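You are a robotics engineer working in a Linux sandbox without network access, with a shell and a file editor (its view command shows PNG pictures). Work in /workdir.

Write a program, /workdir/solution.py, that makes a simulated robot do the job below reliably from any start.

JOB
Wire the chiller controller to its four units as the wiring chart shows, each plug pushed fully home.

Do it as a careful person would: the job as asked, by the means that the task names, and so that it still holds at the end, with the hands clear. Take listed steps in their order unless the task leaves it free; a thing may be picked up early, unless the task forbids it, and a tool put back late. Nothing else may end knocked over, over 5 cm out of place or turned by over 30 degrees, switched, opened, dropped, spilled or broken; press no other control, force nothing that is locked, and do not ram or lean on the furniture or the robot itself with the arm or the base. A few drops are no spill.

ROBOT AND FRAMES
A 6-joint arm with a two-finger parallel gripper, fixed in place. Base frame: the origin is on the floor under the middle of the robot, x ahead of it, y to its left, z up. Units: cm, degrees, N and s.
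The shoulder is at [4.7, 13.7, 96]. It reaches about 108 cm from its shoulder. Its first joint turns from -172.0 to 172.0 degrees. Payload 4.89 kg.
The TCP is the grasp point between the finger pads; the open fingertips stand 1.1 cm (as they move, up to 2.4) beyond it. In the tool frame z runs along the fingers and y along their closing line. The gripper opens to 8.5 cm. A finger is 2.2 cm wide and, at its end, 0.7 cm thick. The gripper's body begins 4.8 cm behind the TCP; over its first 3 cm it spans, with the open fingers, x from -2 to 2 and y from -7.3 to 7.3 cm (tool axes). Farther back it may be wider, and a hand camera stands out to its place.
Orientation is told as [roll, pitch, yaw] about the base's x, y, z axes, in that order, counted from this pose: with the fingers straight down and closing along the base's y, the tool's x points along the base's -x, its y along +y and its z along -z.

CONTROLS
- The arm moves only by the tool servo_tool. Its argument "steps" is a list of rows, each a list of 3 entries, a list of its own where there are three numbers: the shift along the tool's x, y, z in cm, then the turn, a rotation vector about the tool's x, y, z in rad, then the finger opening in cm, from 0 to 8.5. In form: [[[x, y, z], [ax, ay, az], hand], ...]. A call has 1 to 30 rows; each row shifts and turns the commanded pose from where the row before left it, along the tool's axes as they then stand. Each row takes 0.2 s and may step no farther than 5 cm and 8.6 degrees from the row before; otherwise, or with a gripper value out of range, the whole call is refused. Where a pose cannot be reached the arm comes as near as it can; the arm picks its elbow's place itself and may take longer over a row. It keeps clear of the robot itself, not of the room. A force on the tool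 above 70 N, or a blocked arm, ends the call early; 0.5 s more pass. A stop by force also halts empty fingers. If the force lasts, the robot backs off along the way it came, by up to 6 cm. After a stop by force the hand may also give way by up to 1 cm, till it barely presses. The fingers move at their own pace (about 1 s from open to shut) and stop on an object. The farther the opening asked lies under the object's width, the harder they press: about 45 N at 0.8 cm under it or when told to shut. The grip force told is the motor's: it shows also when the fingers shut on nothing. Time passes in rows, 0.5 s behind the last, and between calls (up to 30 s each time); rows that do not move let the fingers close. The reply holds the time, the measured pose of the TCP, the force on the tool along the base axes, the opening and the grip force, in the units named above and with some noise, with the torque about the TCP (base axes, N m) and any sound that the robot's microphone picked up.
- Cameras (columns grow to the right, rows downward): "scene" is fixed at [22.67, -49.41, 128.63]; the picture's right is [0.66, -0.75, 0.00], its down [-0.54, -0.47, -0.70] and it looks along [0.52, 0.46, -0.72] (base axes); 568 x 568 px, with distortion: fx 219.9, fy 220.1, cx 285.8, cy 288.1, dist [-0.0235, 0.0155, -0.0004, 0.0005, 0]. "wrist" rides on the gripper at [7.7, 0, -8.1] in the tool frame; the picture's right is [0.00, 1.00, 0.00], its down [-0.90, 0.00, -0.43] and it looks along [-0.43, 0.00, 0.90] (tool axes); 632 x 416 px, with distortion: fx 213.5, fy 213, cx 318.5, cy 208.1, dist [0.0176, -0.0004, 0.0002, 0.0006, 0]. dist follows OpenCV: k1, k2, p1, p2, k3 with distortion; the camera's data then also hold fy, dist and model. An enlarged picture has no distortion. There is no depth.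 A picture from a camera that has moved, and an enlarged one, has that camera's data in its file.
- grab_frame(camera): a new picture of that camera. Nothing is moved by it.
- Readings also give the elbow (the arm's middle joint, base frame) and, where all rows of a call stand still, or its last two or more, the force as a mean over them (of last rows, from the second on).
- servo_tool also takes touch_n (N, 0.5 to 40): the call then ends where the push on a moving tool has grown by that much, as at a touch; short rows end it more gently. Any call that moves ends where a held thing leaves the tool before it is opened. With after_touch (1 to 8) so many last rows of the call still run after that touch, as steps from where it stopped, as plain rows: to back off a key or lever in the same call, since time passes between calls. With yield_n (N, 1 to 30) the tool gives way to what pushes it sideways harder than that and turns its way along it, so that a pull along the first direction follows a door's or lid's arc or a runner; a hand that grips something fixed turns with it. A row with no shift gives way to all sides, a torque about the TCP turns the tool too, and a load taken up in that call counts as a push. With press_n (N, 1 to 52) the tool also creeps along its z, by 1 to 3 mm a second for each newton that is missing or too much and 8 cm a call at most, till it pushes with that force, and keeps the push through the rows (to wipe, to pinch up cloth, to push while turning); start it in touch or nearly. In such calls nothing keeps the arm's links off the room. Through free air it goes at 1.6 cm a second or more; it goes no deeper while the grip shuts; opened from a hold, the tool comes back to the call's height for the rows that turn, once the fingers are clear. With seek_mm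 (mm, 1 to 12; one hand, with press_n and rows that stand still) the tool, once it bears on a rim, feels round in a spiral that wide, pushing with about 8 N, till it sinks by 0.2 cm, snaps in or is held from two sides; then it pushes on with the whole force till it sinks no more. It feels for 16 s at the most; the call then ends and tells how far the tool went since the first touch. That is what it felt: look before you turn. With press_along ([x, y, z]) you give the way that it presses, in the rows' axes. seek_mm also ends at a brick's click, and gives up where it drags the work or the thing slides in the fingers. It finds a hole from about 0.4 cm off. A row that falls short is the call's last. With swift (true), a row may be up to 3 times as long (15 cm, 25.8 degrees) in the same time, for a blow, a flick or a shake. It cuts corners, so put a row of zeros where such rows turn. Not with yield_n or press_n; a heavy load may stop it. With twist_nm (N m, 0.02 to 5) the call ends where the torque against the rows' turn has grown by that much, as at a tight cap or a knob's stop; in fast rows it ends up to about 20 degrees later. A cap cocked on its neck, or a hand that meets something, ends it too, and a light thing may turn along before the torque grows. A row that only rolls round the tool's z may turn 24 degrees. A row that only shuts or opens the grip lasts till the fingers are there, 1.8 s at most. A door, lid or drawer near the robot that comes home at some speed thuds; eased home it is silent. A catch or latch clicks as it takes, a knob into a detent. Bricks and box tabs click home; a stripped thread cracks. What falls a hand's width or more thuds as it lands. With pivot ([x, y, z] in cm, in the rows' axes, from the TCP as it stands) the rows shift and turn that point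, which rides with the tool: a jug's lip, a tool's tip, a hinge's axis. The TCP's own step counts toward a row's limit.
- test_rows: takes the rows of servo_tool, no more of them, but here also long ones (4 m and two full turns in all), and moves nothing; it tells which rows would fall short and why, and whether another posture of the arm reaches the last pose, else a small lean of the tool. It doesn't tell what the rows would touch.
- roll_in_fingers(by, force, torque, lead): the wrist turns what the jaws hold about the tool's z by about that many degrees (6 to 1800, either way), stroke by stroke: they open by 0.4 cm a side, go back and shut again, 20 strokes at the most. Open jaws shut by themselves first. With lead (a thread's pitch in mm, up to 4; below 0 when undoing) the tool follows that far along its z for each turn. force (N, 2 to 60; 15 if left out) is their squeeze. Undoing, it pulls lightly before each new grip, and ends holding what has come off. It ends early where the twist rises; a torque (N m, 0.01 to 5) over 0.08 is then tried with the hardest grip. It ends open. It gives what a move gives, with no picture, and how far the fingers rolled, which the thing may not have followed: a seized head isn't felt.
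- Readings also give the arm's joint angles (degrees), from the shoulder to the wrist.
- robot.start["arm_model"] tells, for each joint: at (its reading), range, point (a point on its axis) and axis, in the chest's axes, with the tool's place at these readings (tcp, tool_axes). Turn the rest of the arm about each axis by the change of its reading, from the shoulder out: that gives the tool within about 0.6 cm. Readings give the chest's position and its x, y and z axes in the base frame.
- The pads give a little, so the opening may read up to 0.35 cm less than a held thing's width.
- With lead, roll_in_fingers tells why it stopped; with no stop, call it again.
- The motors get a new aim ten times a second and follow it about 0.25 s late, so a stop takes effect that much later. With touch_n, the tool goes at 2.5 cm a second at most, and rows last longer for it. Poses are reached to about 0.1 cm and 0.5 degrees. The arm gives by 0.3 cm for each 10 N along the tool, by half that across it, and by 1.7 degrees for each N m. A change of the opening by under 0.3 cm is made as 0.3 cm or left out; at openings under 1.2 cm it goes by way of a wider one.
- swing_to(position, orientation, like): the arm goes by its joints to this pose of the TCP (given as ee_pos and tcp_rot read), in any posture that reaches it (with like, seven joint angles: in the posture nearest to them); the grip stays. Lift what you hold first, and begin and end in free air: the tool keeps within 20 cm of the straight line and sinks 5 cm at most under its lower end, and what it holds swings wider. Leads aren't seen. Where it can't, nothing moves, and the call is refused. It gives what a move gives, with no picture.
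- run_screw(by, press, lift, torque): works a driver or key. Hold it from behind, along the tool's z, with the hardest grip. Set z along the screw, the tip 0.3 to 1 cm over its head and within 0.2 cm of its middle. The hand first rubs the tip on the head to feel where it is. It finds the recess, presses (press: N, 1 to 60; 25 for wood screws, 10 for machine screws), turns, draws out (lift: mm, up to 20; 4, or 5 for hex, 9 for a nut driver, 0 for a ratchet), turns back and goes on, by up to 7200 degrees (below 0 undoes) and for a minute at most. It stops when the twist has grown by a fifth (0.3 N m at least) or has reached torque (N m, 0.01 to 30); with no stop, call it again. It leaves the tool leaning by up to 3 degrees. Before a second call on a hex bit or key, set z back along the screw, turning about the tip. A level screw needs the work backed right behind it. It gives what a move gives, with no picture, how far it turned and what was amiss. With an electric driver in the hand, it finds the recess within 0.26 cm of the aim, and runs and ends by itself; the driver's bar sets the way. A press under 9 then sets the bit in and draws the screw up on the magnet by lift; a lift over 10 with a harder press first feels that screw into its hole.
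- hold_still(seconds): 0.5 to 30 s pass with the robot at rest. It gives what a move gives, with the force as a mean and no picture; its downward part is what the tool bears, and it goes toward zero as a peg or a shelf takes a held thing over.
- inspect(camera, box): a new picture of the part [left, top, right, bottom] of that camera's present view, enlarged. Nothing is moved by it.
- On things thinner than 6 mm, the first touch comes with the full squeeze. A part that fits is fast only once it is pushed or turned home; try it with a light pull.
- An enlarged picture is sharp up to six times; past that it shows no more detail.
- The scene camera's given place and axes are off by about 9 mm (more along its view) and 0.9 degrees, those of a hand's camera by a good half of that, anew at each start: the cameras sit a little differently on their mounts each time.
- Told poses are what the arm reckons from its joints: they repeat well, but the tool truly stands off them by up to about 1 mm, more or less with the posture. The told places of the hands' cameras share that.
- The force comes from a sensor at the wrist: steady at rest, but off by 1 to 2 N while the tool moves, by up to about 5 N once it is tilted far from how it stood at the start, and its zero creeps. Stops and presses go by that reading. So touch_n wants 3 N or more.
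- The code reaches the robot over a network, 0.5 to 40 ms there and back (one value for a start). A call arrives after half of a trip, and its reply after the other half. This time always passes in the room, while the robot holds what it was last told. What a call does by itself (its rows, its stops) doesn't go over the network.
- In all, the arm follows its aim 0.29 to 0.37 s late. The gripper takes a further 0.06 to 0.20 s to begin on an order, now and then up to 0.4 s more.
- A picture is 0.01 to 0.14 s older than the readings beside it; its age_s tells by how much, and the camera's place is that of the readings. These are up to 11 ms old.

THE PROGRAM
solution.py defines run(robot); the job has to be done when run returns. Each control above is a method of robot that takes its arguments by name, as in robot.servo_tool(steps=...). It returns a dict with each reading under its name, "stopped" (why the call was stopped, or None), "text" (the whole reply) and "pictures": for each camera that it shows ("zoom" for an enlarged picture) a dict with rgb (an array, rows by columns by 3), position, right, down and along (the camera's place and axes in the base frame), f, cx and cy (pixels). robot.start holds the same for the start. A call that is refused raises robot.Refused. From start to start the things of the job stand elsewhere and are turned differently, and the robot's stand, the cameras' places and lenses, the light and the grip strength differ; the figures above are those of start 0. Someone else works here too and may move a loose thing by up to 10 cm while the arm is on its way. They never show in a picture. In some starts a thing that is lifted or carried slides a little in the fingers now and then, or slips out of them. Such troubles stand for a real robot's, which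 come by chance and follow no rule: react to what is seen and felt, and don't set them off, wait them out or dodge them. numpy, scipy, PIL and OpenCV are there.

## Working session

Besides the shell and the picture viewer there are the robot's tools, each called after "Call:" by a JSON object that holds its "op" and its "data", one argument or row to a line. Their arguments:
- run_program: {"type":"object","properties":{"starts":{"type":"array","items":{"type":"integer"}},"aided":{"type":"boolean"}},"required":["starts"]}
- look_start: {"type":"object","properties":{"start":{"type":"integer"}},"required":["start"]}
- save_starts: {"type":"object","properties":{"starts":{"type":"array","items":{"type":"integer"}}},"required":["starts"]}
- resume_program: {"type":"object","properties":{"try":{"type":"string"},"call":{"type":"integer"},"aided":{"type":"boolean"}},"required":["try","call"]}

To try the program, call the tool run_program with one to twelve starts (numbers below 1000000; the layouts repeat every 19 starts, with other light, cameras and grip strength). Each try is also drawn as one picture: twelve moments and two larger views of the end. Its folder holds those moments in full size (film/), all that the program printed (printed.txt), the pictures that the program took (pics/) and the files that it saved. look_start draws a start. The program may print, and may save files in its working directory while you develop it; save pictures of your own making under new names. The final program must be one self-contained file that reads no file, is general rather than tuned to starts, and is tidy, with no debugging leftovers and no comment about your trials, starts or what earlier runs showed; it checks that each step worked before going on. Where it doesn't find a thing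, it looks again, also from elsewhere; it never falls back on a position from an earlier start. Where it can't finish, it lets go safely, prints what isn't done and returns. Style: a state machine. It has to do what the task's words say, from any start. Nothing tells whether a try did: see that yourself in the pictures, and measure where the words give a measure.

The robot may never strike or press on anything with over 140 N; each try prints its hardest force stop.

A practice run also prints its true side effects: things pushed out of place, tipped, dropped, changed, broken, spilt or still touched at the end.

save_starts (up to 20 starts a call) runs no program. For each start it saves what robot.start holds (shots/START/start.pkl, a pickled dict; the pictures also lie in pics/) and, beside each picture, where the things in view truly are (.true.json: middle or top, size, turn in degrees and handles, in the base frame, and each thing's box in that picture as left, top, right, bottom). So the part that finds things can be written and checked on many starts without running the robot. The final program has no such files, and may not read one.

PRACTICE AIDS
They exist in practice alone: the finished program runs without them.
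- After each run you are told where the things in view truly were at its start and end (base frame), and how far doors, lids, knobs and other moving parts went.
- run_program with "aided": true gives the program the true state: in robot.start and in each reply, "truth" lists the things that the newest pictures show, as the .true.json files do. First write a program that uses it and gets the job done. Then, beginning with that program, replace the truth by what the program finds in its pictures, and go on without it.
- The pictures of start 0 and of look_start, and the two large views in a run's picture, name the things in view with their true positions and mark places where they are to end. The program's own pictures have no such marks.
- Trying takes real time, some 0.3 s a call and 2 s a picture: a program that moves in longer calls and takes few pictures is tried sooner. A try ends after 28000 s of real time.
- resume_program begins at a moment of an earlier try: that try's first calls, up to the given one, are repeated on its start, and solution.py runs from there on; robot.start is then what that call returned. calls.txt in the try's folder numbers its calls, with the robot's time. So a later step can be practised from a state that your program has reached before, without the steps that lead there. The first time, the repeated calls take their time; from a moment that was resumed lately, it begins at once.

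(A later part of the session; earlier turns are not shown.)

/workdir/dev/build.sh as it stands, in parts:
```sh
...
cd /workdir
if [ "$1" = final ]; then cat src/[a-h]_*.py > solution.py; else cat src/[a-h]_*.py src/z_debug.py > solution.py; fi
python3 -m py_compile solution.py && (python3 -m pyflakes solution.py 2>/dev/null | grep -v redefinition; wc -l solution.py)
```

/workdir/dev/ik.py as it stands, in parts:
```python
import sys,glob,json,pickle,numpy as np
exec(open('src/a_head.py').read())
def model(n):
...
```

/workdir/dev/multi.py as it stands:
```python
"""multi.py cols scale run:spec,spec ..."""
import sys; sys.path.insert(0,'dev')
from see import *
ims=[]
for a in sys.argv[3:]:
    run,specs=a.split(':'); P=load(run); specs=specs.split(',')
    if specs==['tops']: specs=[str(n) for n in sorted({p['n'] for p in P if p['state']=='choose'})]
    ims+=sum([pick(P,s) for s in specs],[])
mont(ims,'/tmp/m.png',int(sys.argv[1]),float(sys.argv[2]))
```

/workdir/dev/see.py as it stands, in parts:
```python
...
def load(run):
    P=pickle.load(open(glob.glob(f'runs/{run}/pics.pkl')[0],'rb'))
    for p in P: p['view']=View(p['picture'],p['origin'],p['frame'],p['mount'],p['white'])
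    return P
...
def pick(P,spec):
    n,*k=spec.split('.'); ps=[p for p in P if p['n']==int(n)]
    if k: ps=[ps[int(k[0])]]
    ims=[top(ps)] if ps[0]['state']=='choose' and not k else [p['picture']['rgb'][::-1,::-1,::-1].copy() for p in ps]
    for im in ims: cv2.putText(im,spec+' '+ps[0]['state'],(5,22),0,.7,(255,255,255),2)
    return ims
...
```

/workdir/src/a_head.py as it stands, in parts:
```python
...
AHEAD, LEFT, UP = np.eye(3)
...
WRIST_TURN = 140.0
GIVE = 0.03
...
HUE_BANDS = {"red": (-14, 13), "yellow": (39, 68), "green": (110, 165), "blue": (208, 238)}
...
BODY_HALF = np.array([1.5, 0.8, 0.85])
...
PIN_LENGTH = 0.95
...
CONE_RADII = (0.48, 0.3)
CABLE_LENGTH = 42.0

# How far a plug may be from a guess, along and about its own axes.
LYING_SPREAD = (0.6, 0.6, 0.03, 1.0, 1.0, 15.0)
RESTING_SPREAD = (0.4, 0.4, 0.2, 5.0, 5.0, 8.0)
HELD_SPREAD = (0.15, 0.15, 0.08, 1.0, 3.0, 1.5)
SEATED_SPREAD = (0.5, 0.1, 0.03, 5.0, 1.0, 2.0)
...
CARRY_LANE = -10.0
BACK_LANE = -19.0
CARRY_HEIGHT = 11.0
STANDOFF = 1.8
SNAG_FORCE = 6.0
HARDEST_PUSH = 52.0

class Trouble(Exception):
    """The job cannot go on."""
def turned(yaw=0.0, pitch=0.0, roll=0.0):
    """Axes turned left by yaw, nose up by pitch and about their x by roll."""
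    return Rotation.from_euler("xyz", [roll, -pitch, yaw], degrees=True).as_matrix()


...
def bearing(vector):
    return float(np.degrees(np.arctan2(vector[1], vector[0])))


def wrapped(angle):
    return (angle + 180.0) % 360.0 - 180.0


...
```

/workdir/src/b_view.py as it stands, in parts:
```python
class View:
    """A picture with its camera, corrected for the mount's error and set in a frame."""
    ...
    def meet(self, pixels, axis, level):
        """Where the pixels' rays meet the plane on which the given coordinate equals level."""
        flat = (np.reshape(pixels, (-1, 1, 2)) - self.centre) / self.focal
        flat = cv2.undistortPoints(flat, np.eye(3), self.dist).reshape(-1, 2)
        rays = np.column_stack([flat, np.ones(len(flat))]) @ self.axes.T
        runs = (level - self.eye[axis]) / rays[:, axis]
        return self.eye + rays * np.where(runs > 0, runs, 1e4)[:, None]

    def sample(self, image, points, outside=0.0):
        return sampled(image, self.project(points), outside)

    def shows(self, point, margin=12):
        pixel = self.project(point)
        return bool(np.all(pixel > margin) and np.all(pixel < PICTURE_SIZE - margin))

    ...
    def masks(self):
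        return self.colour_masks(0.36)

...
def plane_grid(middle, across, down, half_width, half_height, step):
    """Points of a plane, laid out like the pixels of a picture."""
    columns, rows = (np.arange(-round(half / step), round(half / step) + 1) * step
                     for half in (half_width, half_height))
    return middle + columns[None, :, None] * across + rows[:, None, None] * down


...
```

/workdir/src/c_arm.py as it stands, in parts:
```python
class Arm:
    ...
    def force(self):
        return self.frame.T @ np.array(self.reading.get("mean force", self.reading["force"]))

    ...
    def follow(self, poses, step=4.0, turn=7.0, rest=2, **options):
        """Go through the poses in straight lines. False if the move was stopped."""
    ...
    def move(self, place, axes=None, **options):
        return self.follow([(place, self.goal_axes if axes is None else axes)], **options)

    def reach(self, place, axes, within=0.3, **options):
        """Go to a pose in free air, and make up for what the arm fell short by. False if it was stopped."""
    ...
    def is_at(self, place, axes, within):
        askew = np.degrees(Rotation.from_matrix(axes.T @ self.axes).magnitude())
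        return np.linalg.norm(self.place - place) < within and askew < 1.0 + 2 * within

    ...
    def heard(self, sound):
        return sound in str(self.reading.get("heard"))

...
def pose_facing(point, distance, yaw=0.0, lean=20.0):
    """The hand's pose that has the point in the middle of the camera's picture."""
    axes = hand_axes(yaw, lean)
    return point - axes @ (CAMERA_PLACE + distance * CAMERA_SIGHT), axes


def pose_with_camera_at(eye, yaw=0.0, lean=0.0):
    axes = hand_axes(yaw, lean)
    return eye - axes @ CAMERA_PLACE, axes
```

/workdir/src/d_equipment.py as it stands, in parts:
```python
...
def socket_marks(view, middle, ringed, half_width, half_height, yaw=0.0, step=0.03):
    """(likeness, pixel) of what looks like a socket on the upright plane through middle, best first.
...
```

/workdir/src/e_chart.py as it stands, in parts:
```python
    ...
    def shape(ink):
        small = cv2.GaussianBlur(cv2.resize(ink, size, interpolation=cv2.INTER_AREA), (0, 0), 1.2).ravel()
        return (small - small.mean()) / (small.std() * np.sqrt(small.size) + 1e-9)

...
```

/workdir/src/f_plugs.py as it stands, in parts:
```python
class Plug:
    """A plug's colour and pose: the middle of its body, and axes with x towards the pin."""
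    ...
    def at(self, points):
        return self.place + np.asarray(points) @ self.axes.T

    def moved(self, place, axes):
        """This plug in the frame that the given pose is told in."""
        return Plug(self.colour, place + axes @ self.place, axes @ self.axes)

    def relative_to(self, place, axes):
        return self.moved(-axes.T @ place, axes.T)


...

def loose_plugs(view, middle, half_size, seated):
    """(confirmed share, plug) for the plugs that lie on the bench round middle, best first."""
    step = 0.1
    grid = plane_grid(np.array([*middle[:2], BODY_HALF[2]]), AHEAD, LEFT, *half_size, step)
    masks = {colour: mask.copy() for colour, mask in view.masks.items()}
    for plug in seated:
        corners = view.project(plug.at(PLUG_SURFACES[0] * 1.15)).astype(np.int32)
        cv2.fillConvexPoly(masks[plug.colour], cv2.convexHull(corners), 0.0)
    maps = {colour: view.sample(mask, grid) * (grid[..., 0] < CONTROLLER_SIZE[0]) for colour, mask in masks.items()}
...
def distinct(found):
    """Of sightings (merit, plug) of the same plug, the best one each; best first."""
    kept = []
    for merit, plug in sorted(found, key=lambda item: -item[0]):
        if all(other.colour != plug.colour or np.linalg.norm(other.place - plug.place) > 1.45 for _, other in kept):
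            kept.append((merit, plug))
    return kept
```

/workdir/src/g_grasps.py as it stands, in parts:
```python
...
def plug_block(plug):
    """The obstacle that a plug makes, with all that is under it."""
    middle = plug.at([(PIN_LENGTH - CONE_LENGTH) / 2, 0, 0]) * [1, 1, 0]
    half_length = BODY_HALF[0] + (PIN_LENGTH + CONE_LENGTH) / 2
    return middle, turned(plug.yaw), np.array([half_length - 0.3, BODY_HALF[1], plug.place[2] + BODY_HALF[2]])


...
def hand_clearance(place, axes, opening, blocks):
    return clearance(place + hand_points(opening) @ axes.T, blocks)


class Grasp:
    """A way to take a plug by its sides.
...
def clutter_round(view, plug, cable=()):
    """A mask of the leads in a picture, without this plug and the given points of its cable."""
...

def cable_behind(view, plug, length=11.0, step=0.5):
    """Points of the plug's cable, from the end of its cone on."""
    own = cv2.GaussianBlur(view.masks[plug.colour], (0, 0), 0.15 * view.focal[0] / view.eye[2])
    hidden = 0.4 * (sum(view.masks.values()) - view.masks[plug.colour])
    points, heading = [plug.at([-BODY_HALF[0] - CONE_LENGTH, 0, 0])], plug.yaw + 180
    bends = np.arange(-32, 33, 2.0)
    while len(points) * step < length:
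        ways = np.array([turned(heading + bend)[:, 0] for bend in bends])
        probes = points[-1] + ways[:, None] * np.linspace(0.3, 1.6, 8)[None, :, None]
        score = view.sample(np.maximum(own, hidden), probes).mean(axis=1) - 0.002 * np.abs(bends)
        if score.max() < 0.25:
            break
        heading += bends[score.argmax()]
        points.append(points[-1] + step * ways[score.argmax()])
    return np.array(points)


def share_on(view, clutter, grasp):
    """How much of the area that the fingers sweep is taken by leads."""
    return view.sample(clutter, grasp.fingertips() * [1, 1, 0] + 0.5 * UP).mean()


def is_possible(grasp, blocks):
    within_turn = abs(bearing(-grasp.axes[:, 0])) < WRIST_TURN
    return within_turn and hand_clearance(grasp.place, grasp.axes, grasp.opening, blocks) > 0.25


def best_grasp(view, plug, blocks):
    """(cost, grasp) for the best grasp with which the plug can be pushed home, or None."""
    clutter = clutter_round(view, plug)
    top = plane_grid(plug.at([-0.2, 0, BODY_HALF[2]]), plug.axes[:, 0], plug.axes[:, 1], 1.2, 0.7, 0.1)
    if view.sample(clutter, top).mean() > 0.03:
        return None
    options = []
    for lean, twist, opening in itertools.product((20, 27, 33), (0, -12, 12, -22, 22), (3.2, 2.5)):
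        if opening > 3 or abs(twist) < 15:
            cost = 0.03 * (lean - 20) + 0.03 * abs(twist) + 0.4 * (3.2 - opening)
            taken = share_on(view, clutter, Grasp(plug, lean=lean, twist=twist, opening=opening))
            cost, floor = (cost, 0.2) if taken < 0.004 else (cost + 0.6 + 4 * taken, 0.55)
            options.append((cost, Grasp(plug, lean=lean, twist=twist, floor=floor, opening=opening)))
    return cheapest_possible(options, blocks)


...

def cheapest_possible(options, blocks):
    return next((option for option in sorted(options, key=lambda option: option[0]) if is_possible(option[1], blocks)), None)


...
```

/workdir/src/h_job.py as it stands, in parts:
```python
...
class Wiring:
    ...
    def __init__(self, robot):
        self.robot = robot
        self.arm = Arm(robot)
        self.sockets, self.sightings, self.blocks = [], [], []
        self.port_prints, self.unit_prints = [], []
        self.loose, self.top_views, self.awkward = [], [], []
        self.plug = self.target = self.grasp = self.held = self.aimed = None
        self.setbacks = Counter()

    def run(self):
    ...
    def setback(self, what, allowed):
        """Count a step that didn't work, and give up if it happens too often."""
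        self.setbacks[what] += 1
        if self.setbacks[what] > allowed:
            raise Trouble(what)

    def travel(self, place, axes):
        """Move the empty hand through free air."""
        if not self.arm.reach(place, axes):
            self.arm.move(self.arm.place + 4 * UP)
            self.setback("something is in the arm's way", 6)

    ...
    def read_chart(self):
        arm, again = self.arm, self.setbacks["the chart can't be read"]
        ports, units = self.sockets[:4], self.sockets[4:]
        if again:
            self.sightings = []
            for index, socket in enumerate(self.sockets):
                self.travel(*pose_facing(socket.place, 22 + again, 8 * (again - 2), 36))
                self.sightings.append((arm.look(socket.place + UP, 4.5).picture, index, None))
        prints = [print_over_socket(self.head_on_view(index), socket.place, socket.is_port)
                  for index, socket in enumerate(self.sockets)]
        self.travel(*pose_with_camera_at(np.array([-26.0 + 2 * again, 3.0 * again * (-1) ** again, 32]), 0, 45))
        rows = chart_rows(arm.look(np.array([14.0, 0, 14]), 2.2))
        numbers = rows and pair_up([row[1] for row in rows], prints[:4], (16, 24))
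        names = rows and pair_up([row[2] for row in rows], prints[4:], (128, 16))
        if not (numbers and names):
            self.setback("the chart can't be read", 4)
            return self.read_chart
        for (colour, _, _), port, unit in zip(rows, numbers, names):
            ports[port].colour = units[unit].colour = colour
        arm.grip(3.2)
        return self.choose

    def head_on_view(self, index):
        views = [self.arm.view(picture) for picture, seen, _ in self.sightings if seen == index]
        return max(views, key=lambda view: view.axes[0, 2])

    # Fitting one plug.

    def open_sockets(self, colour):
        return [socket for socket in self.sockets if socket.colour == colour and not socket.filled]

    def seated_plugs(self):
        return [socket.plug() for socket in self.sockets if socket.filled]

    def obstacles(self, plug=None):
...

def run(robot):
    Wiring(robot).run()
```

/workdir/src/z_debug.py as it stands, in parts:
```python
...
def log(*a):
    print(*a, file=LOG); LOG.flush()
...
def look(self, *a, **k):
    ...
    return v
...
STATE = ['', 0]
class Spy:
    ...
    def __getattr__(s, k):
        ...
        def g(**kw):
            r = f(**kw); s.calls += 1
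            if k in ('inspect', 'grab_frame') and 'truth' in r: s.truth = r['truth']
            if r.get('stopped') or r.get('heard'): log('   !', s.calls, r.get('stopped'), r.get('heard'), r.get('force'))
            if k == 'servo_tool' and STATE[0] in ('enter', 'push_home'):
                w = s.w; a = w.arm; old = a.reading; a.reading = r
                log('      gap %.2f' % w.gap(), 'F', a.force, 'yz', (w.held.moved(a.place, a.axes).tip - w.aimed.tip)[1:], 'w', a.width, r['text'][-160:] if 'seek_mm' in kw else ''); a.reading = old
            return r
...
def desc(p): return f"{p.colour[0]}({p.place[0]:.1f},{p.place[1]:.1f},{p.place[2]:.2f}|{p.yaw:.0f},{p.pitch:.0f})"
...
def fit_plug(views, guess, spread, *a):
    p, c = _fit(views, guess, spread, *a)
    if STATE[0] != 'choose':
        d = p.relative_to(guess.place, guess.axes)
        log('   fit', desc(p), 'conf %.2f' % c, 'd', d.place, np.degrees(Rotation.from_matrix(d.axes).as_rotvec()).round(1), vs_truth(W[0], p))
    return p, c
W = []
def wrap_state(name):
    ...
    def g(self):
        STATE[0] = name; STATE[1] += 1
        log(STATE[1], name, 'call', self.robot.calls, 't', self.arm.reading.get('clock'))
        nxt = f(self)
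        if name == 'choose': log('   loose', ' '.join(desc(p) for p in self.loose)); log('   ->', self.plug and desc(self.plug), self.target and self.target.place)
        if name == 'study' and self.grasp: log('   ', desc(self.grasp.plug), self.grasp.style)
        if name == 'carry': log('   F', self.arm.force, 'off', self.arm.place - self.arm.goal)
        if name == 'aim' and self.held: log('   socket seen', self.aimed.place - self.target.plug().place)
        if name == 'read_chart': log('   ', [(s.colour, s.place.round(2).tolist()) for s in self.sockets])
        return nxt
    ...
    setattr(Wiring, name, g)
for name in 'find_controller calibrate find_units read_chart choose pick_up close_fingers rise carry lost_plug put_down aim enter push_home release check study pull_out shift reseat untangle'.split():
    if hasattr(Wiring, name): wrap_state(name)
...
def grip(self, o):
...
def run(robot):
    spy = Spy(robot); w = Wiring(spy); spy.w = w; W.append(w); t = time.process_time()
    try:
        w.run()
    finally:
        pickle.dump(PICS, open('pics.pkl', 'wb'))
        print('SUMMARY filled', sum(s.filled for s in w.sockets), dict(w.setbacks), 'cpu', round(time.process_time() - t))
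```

View /tmp/m.png

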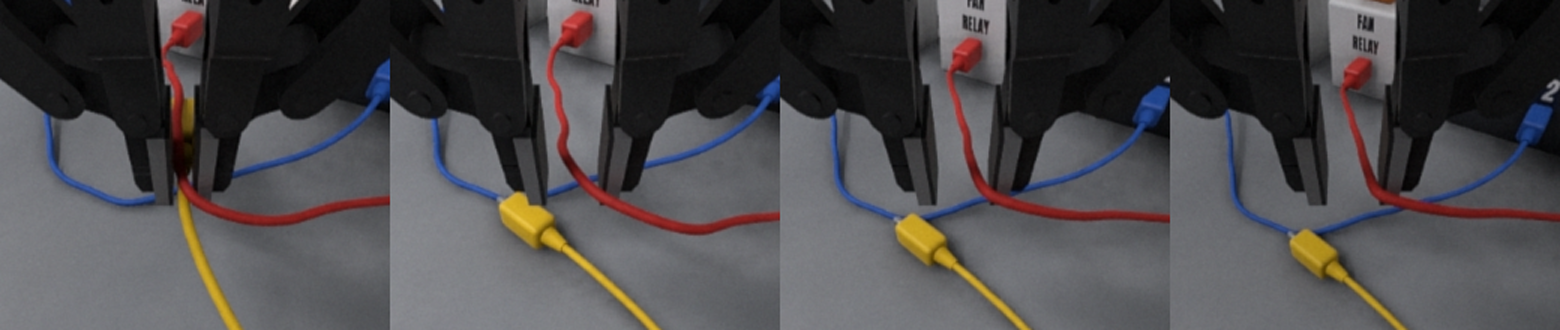

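```bash
cd /workdir && python3 - <<'EOF'
s=open('src/g_grasps.py').read()
s=s.replace('def cable_behind(view, plug, length=11.0, step=0.5)','def cable_behind(view, plug, length=16.0, step=0.5)')
a=s.index('def best_grasp');b=s.index('def cheapest_possible')
s=s[:a]+'''def is_covered(view, plug):
    top = plane_grid(plug.at([-0.2, 0, BODY_HALF[2]]), plug.axes[:, 0], plug.axes[:, 1], 1.2, 0.7, 0.1)
    return view.sample(clutter_round(view, plug), top).mean() > 0.03


def best_grasp(view, plug, blocks, turn=0):
    """The best grasp on the plug's body, from behind or (turn 180) from the front; None if there is none."""
    if is_covered(view, plug):
        return None
    clutter, options = clutter_round(view, plug), []
    for lean, twist, opening in itertools.product((20, 27, 33), (0, -12, 12, -22, 22), (3.2, 2.5)):
        if opening > 3 or abs(twist) < 15:
            style = dict(lean=lean, twist=twist + turn, opening=opening)
            cost = 0.03 * (lean - 20) + 0.03 * abs(twist) + 0.4 * (3.2 - opening)
            taken = share_on(view, clutter, Grasp(plug, **style))
            options.append((cost, Grasp(plug, **style)) if taken < 0.004
                           else (cost + 0.6 + 4 * taken, Grasp(plug, floor=0.55, **style)))
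    return cheapest_possible(options, blocks)


def best_pinch(view, plug, blocks, avoided):
    """The best hold on the plug's cone or cable, away from the avoided places; None if there is none."""
    cable = cable_behind(view, plug)
    clutter = clutter_round(view, plug, cable)
    spots = [Plug(plug.colour, cable[0], turned(plug.yaw))]
    spots += [Plug(plug.colour, cable[i], turned(bearing(cable[i - 2] - cable[i + 2]))) for i in range(3, len(cable) - 2, 2)]
    options = []
    for number, spot in enumerate(spots):
        spot.place[2] = BODY_HALF[2]
        tried = sum(np.linalg.norm(spot.place - place) < 1.8 for place in avoided)
        for lean, twist in itertools.product((10, 25), (0, -20, 20, -38, 38, 180)):
            skew = abs(wrapped(2 * twist)) / 2
            grasp = Grasp(spot, front=1.05, lean=lean, twist=twist, floor=0.08, opening=2.2 + 0.035 * skew)
            cost = 0.12 * number + 0.015 * skew + 0.02 * lean + 0.6 * (twist == 180) + 3 * tried
            options.append((cost + 50 * share_on(view, clutter, grasp), grasp))
    return cheapest_possible(options, blocks)


def cheapest_possible(options, blocks):
    return next((grasp for _, grasp in sorted(options, key=lambda option: option[0]) if is_possible(grasp, blocks)), None)


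def hanging_cable(first, second):
    """Roughly where a lead's cable comes to lie between two sockets."""
    span = second[1] - first[1]
    depth = 2.0 + 0.5 * np.sqrt(max(CABLE_LENGTH ** 2 - span ** 2, 0))
    along, knots = np.linspace(0, 1, 161), [0, 0.06, 0.14, 0.42, 0.5, 0.58, 0.86, 0.94, 1]
    x = np.interp(along, knots, [0, 5, 8, depth - 1, depth, depth - 1, 8, 5, 0])
    y = np.interp(along, knots, [0, 0, 0.04, 0.38, 0.5, 0.62, 0.96, 1, 1])
    return np.column_stack([-x, first[1] + span * y])


class BenchMap:
    """Where the leads lie, put together from pictures that look down on the bench."""

    STEP = 0.2

    def __init__(self, views):
        self.views = views
        self.grid = plane_grid(np.array([-16.0, 0, 0.5]), AHEAD, LEFT, 18, 46, self.STEP)
        self.nearest = np.argmin([np.abs(self.grid[..., 1] - view.eye[1]) for view in views], axis=0)
        self.leads = {colour: self.drawn([view.masks[colour] for view in views]) for colour in HUE_BANDS}

    def drawn(self, masks):
        layers = [view.sample(mask, self.grid) for view, mask in zip(self.views, masks)]
        return (np.choose(self.nearest, layers) > 0.4).astype(np.uint8)

    def cells(self, points):
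        """Rows and columns of the map at these points."""
        columns, rows = np.round((np.asarray(points)[..., :2] - self.grid[0, 0, :2]) / self.STEP).astype(int).T
        return np.clip(rows, 0, self.grid.shape[0] - 1), np.clip(columns, 0, self.grid.shape[1] - 1)

    def view_of(self, point):
        return min(self.views, key=lambda view: abs(view.eye[1] - point[1]))

    def overlap(self, upper, lower):
        """The area in which the upper lead fills gaps in the lower one."""
        bridged = np.zeros_like(self.leads[lower])
        for angle in range(0, 180, 12):
            end = np.round(8 * turned(angle)[:2, 0]).astype(int)
            line = cv2.line(np.zeros((17, 17), np.uint8), 8 - end, 8 + end, 1)
            bridged |= cv2.morphologyEx(self.leads[lower], cv2.MORPH_CLOSE, line | line[::-1, ::-1])
        return np.sum(bridged & self.leads[upper] & (1 - self.leads[lower])) * self.STEP ** 2

    def unfitness(self, plug, coming=()):
        """For each cell, how bad a place for this plug it is, with the cables that are yet to come."""
        taken = self.drawn([clutter_round(view, plug, cable_behind(view, plug, 9.0)) for view in self.views])
        for cable in coming:
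            taken[self.cells(cable)] = 1
        room = cv2.distanceTransform(1 - taken, cv2.DIST_L2, 5) * self.STEP
        x, y = self.grid[..., 0], self.grid[..., 1]
        astray = np.maximum(x + 6.5, 0) + np.maximum(-24 - x, 0) + np.maximum(np.abs(y) - 34, 0)
        return 2.0 * np.maximum(2.8 - room, 0) + 1.0 * np.maximum(4.0 - room, 0) + 3.0 * astray

    def clear_place(self, plug, wish, partner, coming=(), side=0):
        """A clear place near the wish and within the cable's reach of the partner.

        With a side (1 left, -1 right), it is rather past the wish on that side than short of it."""
        cost = self.unfitness(plug, coming) + 0.2 * np.linalg.norm(self.grid - wish, axis=2)
        cost += 0.7 * np.maximum(np.linalg.norm(self.grid - partner, axis=2) - SLACK_SPAN, 0)
        cost += 3.0 * np.maximum(side * (wish[1] - self.grid[..., 1]) - 2, 0)
        return np.append(self.grid[np.unravel_index(cost.argmin(), cost.shape)][:2], BODY_HALF[2])

    def best_draw(self, plug, hold):
        """The shift of a hold on the plug's cable that draws the plug to a clear place."""
        unfitness, tether = self.unfitness(plug), np.linalg.norm(hold.place - plug.place)

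        def cost(bend, length):
            end = hold.place - length * turned(hold.yaw + bend)[:, 0]
            away = plug.place - end
            landing = end + away * min(tether / np.linalg.norm(away), 1)
            astray = max(end[0] + 8, 0) + max(-28 - end[0], 0) + max(3.5 - np.linalg.norm(landing - plug.place), 0)
            return unfitness[self.cells(landing)] + 3 * astray + 0.12 * length + 0.015 * abs(bend)

        bend, length = min(itertools.product(range(-90, 91, 15), range(4, 17)), key=lambda option: cost(*option))
        return -length * turned(hold.yaw + bend)[:, 0]
'''
open('src/g_grasps.py','w').write(s)
s=open('src/a_head.py').read()
s=s.replace('BACK_LANE = -19.0\n','').replace('CABLE_LENGTH = 42.0\n','CABLE_LENGTH = 42.0\nSLACK_SPAN = 27.0\n').replace('HARDEST_PUSH = 52.0','HARDEST_PUSH = 46.0').replace('CARRY_HEIGHT = 11.0','CARRY_HEIGHT = 13.0')
open('src/a_head.py','w').write(s)

s=open('src/h_job.py').read()
s=s.replace("self.loose, self.top_views, self.awkward = [], [], []","self.loose, self.awkward, self.pinched = [], [], []\n        self.bench = self.lead = self.above = self.spot = None\n        self.shifts = Counter()")
s=s.replace("        self.port_prints, self.unit_prints = [], []\n","")
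a=s.index('    # Fitting one plug.');b=s.index('def run(robot)')
s=s[:a]+'''    # Deciding what to do next.

    def sockets_of(self, colour):
        return [socket for socket in self.sockets if socket.colour == colour]

    def open_sockets(self, colour):
        return [socket for socket in self.sockets_of(colour) if not socket.filled]

    def seated_plugs(self):
        return [socket.plug() for socket in self.sockets if socket.filled]

    def loose_of(self, colour):
        return [plug for plug in self.loose if plug.colour == colour]

    def others_than(self, plug):
        return [other for other in self.loose + self.seated_plugs() if not other.is_near(plug, 1.45)]

    def obstacles(self, plug):
        """The equipment and all plugs but this one."""
        return self.blocks + [plug_block(other) for other in self.others_than(plug)]

    def partner_of(self, plug):
        """Where the lead's other plug is, as far as that is known."""
        return next((other.place for other in self.others_than(plug) if other.colour == plug.colour), plug.place)

    def failures_at(self, plug):
        return sum(other.is_near(plug, 2.0) for other in self.awkward)

    def cable_to_come(self, colour):
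        return hanging_cable(*(socket.place for socket in self.sockets_of(colour)))

    def burial(self, colour, plug):
        """From 0 to 1, how surely that lead will lie over this plug once it is fitted."""
        gap = np.linalg.norm(self.cable_to_come(colour) - plug.place[:2], axis=1).min()
        return float(np.clip((4.0 - gap) / 2.5, 0, 1))

    def survey(self):
        """Look down on the bench: which plugs are in their sockets, and where do the others lie?"""
        again = self.setbacks["a plug can't be found"] % 3
        x, views = -15.0 - 4 * again, []
        for y in sorted((25.0, 0.0, -25.0), key=lambda y: -y * self.arm.place[1]):
            self.travel(*pose_with_camera_at(np.array([x, y, 38.0])))
            views.append(self.arm.look(np.array([x + 1, y, 0]), 1.7 - 0.25 * again))
        self.bench = BenchMap(views)
        for socket in self.sockets:
            view = self.bench.view_of(socket.place)
            if socket.filled and view.shows(socket.place) and not shows_plug(view, socket.plug()):
                socket.filled = False
        found = [(merit - 0.01 * abs(plug.place[1] - view.eye[1]), plug) for view in views
                 for merit, plug in loose_plugs(view, view.eye, (24, 22), self.seated_plugs())]
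        self.loose = []
        for _, plug in distinct(found):
            if len(self.loose_of(plug.colour)) < len(self.open_sockets(plug.colour)):
                self.loose.append(plug)
        return self.choose

    def order_of_leads(self):
        """The leads with loose plugs: upper ones before lower ones, and so that few plugs get buried."""
        colours = [colour for colour in HUE_BANDS if self.loose_of(colour)]
        harm = {(first, later): min(6 * self.bench.overlap(later, first), 5.0)
                + sum(self.burial(first, plug) for plug in self.loose_of(later))
                for first, later in itertools.permutations(colours, 2)}

        def cost(order):
            plugs, sockets = self.loose_of(order[0]), self.open_sockets(order[0])
            stuck = max(self.failures_at(plug) for plug in plugs) > 2
            begun = order[0] == self.lead or len(sockets) == 1
            return (sum(harm[pair] for pair in itertools.combinations(order, 2))
                    + 4 * (len(sockets) - len(plugs)) + (20 if stuck else -20 * begun))

        return min(itertools.permutations(colours), key=cost) if colours else ()

    def choose(self):
        """Pick the next plug and where it goes: into a socket (target) or to a place on the bench (spot)."""
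        self.target = self.spot = None
        if all(socket.filled for socket in self.sockets):
            return self.check
        order = self.order_of_leads()
        if not order:
            self.setback("a plug can't be found", 5)
            return self.survey
        self.lead = order[0]
        if not self.choose_plug_in_the_way(order):
            self.choose_plug_of_lead()
        return self.study

    def choose_plug_in_the_way(self, order):
        """Another lead's plug that would get buried is laid aside first."""
        for plug in self.loose:
            errand = self.lead, plug.colour
            if (plug.colour != self.lead and self.burial(self.lead, plug) > 0.6 and self.shifts[errand] < 2
                    and not self.failures_at(plug) and not is_covered(self.bench.view_of(plug.place), plug)):
                coming = [self.cable_to_come(colour) for colour in order[:order.index(plug.colour)]]
                place = self.bench.clear_place(plug, plug.place, self.partner_of(plug), coming)
                self.shifts[errand] += 1
                self.plug, self.spot = plug, Plug(plug.colour, place, turned(np.clip(plug.yaw, -30, 30)))
                return True
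        return False

    def choose_plug_of_lead(self):
        """The left plug goes to the left socket, so that the cable gets no twist.

        If the lead lies far from its sockets, the plug that leads the way is first laid down
        between them, so that the other one isn't dragged."""
        plugs, sockets = self.loose_of(self.lead), self.open_sockets(self.lead)
        way = np.sign(np.mean([socket.place[1] for socket in sockets]) - np.mean([plug.place[1] for plug in plugs]))
        plugs, sockets = (sorted(things, key=lambda thing: way * thing.place[1]) for things in (plugs, sockets))
        (trailing, leading), (near, far) = (plugs[0], plugs[-1]), (sockets[0], sockets[-1])
        if (len(plugs) == 1 or np.linalg.norm(trailing.place - far.place) < SLACK_SPAN + 3
                or self.shifts[self.lead] >= 3 or self.failures_at(trailing) > 1):
            self.plug, self.target = leading, far
        elif way * (leading.place[1] - near.place[1]) > 3:
            self.plug, self.target = trailing, near
        else:
            wish = near.place + [-12, 8 * way, 0]
            place = self.bench.clear_place(leading, wish, trailing.place, side=way)
            self.plug, self.spot = leading, Plug(self.lead, place, turned(20 * way))

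    # Taking a plug.

    def study(self):
        """Look closely at the chosen plug and decide how to take it."""
        x, y, _ = self.plug.at([-2.5, 0, 0])
        self.travel(*pose_with_camera_at(np.array([min(x, -5.0), y, 31.0]), 0, 8))
        self.above = self.arm.look(self.plug.at([-5, 0, 0]), 2.6)
        plug, confirmed = fit_plug([self.above], self.plug, LYING_SPREAD)
        if confirmed < 0.4:
            return self.failed_at_plug("a plug doesn't lie as it seemed to")
        self.plug, blocks = plug, self.obstacles(plug)
        backwards = abs(plug.yaw) > WRIST_TURN - 5
        self.grasp = None if self.failures_at(plug) % 2 else best_grasp(self.above, plug, blocks, 180 * backwards)
        if self.grasp:
            if backwards:
                goal = (self.target or self.spot).place
                place = self.bench.clear_place(plug, plug.place, self.partner_of(plug))
                self.target, self.spot = None, Plug(plug.colour, place, turned(np.copysign(55, goal[1] - self.partner_of(plug)[1])))
            return self.pick_up
        self.grasp = best_pinch(self.above, plug, blocks, self.pinched)
        return self.pull_out if self.grasp else self.failed_at_plug("the fingers don't get to a plug")

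    def failed_at_plug(self, what):
        self.awkward.append(self.plug)
        self.setback(what, 12)
        return self.rise

    def hover(self):
        self.arm.opening = self.grasp.opening
        self.travel(self.grasp.place + 17 * UP, self.grasp.axes)
        self.travel(self.grasp.place + 4.5 * UP, self.grasp.axes)

    def descend(self):
        """Lower the open fingers to the grasp. False if they don't get there."""
        arm, grasp = self.arm, self.grasp
        arm.reach(grasp.place + 2.8 * UP, grasp.axes, within=0.15, step=1.0, touch_n=8)
        if arm.is_at(grasp.place + 2.8 * UP, grasp.axes, 0.4):
            arm.move(grasp.place, step=0.4, touch_n=5)
        return arm.is_at(grasp.place, grasp.axes, 0.45)

    def holding(self):
        return 1.25 < self.arm.width < 1.85

    def pick_up(self):
        arm = self.arm
        self.hover()
        plug, confirmed = fit_plug([self.above, arm.look(self.plug.place, 5.0)], self.plug, RESTING_SPREAD)
        self.grasp = Grasp(plug, **self.grasp.style)
        if confirmed < 0.45 or not self.descend():
            return self.failed_at_plug("the fingers don't get to a plug")
        self.held = self.grasp.aligned.relative_to(arm.place, arm.axes)
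        self.held.place[1] = 0.0
        arm.grip(0)
        if self.holding():
            return self.carry
        self.let_go(self.grasp.opening)
        return self.failed_at_plug("a plug can't be gripped")

    def pull_out(self):
        """Draw a plug that can't be taken where it lies to a clear place, by its cone or cable."""
        arm, grasp = self.arm, self.grasp
        self.pinched.append(grasp.plug.place)
        self.hover()
        if not self.descend():
            return self.failed_at_plug("the fingers don't get to a plug")
        arm.grip(0)
        if not 0.08 < arm.width < 1.2:
            self.let_go(grasp.opening)
            return self.failed_at_plug("a plug can't be gripped")
        start, end = grasp.place + 1.0 * UP, grasp.place + 1.0 * UP + self.bench.best_draw(self.plug, grasp.plug)
        if not arm.follow([(start, grasp.axes), (end, grasp.axes)], step=0.8, touch_n=SNAG_FORCE):
            back = start - arm.place
            arm.move(arm.place + back * min(2.5 / np.linalg.norm(back), 1), step=0.8, touch_n=SNAG_FORCE)
        self.let_go(2.6)
        self.setback("the plugs can't be laid clear", 16)
        return self.rise

    def let_go(self, opening):
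        self.arm.grip(opening)
        self.held = None

    def lift_hand(self):
        """Raise the empty hand; if a cable hangs on it, give way to the cable until it slides off."""
        arm = self.arm
        for _ in range(8):
            if arm.place[2] > 17 or arm.move(arm.place * [1, 1, 0] + 18 * UP, step=1.0, touch_n=SNAG_FORCE):
                return True
            pull = arm.force * [1, 1, 0]
            aside = arm.place + 3 * pull / max(np.linalg.norm(pull), 2.0)
            if hand_clearance(aside, arm.axes, arm.opening, self.blocks) > 0.5:
                arm.move(aside, step=0.6, touch_n=SNAG_FORCE)
        return False

    def rise(self):
        if not self.lift_hand():
            raise Trouble("the hand is caught in the leads")
        return self.survey

    # Carrying a plug.

    def pose_for(self, plug):
        """The hand's pose that puts the held plug where the given one is."""
        axes = plug.axes @ self.held.axes.T
        return plug.place - axes @ self.held.place, axes

    def carry(self):
        arm = self.arm
        start, start_axes = arm.goal, arm.goal_axes
        if self.target:
            end, axes = self.pose_for(self.target.plug(PIN_LENGTH + STANDOFF))
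        else:
            end, axes = self.pose_for(self.spot)
            end = end + 2.5 * UP
        height = min(CARRY_HEIGHT, max(start[2] + 3, end[2] + 1) + 0.6 * np.linalg.norm(end - start))
        first, last = (np.array([min(place[0], CARRY_LANE), place[1], height])
                       for place in (0.85 * start + 0.15 * end, 0.1 * start + 0.9 * end))
        halfway = turned((bearing(-axes[:, 0]) - bearing(-start_axes[:, 0])) / 2) @ start_axes
        path = [(start + 3 * UP, start_axes), (first, start_axes), ((first + last) / 2, halfway), (last, axes),
                (end + 2 * UP, axes), (end, axes)]
        if arm.follow(path, step=1.0, turn=4.0, touch_n=SNAG_FORCE):
            return self.aim if self.target else self.lay_down
        arm.grip(0)
        if not self.holding():
            return self.lost_plug
        self.setback("the leads keep snagging", 10)
        return self.give_up_plug

    def lost_plug(self):
        self.setback("the plugs keep slipping out of the fingers", 12)
        self.let_go(3.2)
        return self.rise

    def give_up_plug(self):
        """Take the held plug to a clear place nearby, to be picked up afresh."""
        arm = self.arm
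        now, partner = self.held.moved(arm.place, arm.axes), self.partner_of(self.plug)
        towards = (partner - now.place) * [1, 1, 0]
        wish = now.place + 3 * towards / max(np.linalg.norm(towards), 3.0)
        self.spot = Plug(now.colour, self.bench.clear_place(self.plug, wish, partner), turned(now.yaw))
        place, axes = self.pose_for(self.spot)
        arm.follow([(arm.place + 1.5 * UP - AHEAD, arm.axes), (place + 4 * UP, axes)], step=1.0, touch_n=SNAG_FORCE)
        return self.lay_down

    def lay_down(self):
        arm = self.arm
        self.shifts[self.held.colour] += self.held.colour == self.lead
        arm.move(np.append(arm.goal[:2], self.pose_for(self.spot)[0][2]), step=0.5, touch_n=4)
        self.let_go(2.8)
        return self.rise

    # Plugging it in.

    def aim(self):
        """See how the plug sits in the fingers, and just where the socket is."""
        arm, socket = self.arm, self.target
        if not self.holding():
            return self.lost_plug
        expected = self.held.moved(arm.place, arm.axes)
        view = arm.look(expected.at([-0.4, 0, 0]), 3.8)
        plug, confirmed = fit_plug([view], expected, HELD_SPREAD)
        self.held = plug.relative_to(arm.place, arm.axes)
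        marks = socket_marks(view, socket.place, socket.is_port, 0.6, 0.6)
        seen = view.meet(marks[0][1], 0, socket.place[0])[0] if marks and marks[0][0] > 0.7 else socket.place
        self.aimed = Plug(socket.colour, socket.plug().place + seen - socket.place, np.eye(3))
        if confirmed < 0.6:
            self.setback("the plugs don't sit right in the fingers", 10)
            return self.give_up_plug
        return self.enter

    def gap(self):
        """How far the held plug's body is from the socket's face."""
        return self.aimed.place[0] - self.held.moved(self.arm.place, self.arm.axes).place[0]

    def enter(self):
        arm = self.arm
        home, axes = self.pose_for(self.aimed)
        arm.reach(home - (PIN_LENGTH + 0.5) * AHEAD, axes, within=0.1, step=0.4, touch_n=6)
        arm.move(arm.goal + (self.gap() - 0.8) * AHEAD, step=0.15)
        return self.push_home

    def push_home(self):
        """Push on in short steps, giving way sideways, until the plug snaps in."""
        arm, snapped, idle = self.arm, False, self.arm.force[0]
        for _ in range(16):
            push = idle - arm.force[0]
            on_face = push > 10 and self.gap() > PIN_LENGTH - 0.2
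            if (push > 15) if snapped else (on_face or push > HARDEST_PUSH or self.gap() < -0.25):
                break
            arm.move(arm.goal + 0.2 * AHEAD + GIVE / 2 * arm.force * [0, 1, 1], rest=3)
            snapped = snapped or arm.heard("snap")
        for _ in range(2):
            arm.move(arm.goal + GIVE * (arm.force + 2 * AHEAD) * [1, 0.4, 0.4], step=0.3, rest=3)
        if snapped:
            self.target.filled = True
            return self.release
        self.setback("the plugs don't go home", 12)
        arm.move(arm.goal - (PIN_LENGTH + STANDOFF) * AHEAD, step=0.4)
        return self.give_up_plug

    def release(self):
        arm = self.arm
        self.let_go(2.7)
        arm.move(arm.goal - 3 * arm.goal_axes[:, 2], step=0.6, touch_n=SNAG_FORCE)
        return self.rise

    # Ending.

    def check(self):
        for socket in sorted(self.sockets, key=lambda socket: socket.place[1]):
            self.travel(*pose_facing(socket.place, 27, 0, 0))
            plug, confirmed = fit_plug([self.arm.look(socket.plug().place, 6)], socket.plug(), SEATED_SPREAD)
        return None

    def finish(self):
        for socket in self.sockets:
            if not socket.filled:
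                print("Not done:", socket)


'''+s[b:]
s=s.replace('''        arm.grip(3.2)
        return self.choose

    def head_on''','''        arm.grip(3.2)
        return self.survey

    def head_on''')
open('src/h_job.py','w').write(s)

s=open('src/f_plugs.py').read()
s=s.replace('''    def moved(self''','''    def is_near(self, other, distance):
        return self.colour == other.colour and np.linalg.norm(self.place - other.place) < distance

    def moved(self''')
s=s.replace("all(other.colour != plug.colour or np.linalg.norm(other.place - plug.place) > 1.45 for _, other in kept)","not any(other.is_near(plug, 1.45) for _, other in kept)")
s=s.replace('''def loose_plugs(''','''def shows_plug(view, plug):
    top = plane_grid(plug.at([0, 0, BODY_HALF[2]]), plug.axes[:, 0], plug.axes[:, 1], 1.2, 0.5, 0.1)
    return view.sample(view.masks[plug.colour], top).mean() > 0.4


def loose_plugs(''')
open('src/f_plugs.py','w').write(s)

s=open('src/z_debug.py').read()
s=s.replace("if STATE[0] != 'choose'","if STATE[0] != 'survey'").replace("check study pull_out shift","check study pull_out survey lay_down give_up_plug shift")
s=s.replace("self.target and self.target.place)","self.target and self.target.place, self.spot and desc(self.spot), 'lead', self.lead)")
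s=s.replace("        print('SUMMARY","        print('CHECK', ' '.join(CHK)); print('PUSH', ' '.join(PUSH))\n        print('SUMMARY")
s=s.replace("    return p, c\nW = []","    if STATE[0] == 'check': CHK.append(f'{p.place[0] - guess.place[0]:.2f}/{c:.1f}')\n    return p, c\nW = []; CHK = []; PUSH = []; PEAK = [0]")
s=s.replace("                log('      gap","                PEAK[0] = max(PEAK[0], -a.force[0])\n                if r.get('heard'): PUSH.append(f'{PEAK[1]:.0f}')\n                PEAK[1:] = [PEAK[0]]\n                log('      gap")
s=s.replace("STATE[0] = name; STATE[1] += 1","STATE[0] = name; STATE[1] += 1\n        if name == 'enter': PEAK[:] = [0, 0]")
open('src/z_debug.py','w').write(s)
for f in ('dev/see.py','dev/multi.py'):
    s=open(f).read().replace("=='choose'"," in ('choose','survey')"); open(f,'w').write(s)
EOF
dev/build.sh; python3 - <<'EOF'
import sys,os; os.chdir('/workdir'); sys.path.insert(0,'dev')
from see import *
for f in sorted(glob.glob('runs/00[78]_*/survey.pkl')):
    d=pickle.load(open(f,'rb')); n=int(f.split('start')[1].split('/')[0])
    B=BenchMap([View(d['pics'][f'top{y}'],d['origin'],d['frame'],d['mount'],d['white']) for y in (22,0,-22)])
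    print(n,{a[0]+'>'+b[0]:round(B.overlap(a,b),2) for a,b in itertools.permutations(HUE_BANDS,2) if B.overlap(a,b)>0})
EOF
```

```text
1457 solution.py
13 {'g>y': np.float64(0.2)}
2 {'r>b': np.float64(0.48), 'b>r': np.float64(0.08)}
1 {'g>b': np.float64(0.8), 'b>g': np.float64(0.52)}
12 {}
14 {'y>g': np.float64(1.44), 'y>b': np.float64(0.52), 'g>y': np.float64(2.08)}
17 {}
18 {}
5 {}
6 {'y>g': np.float64(1.28), 'g>y': np.float64(0.04)}
7 {'g>b': np.float64(0.28), 'b>g': np.float64(0.16)}
```

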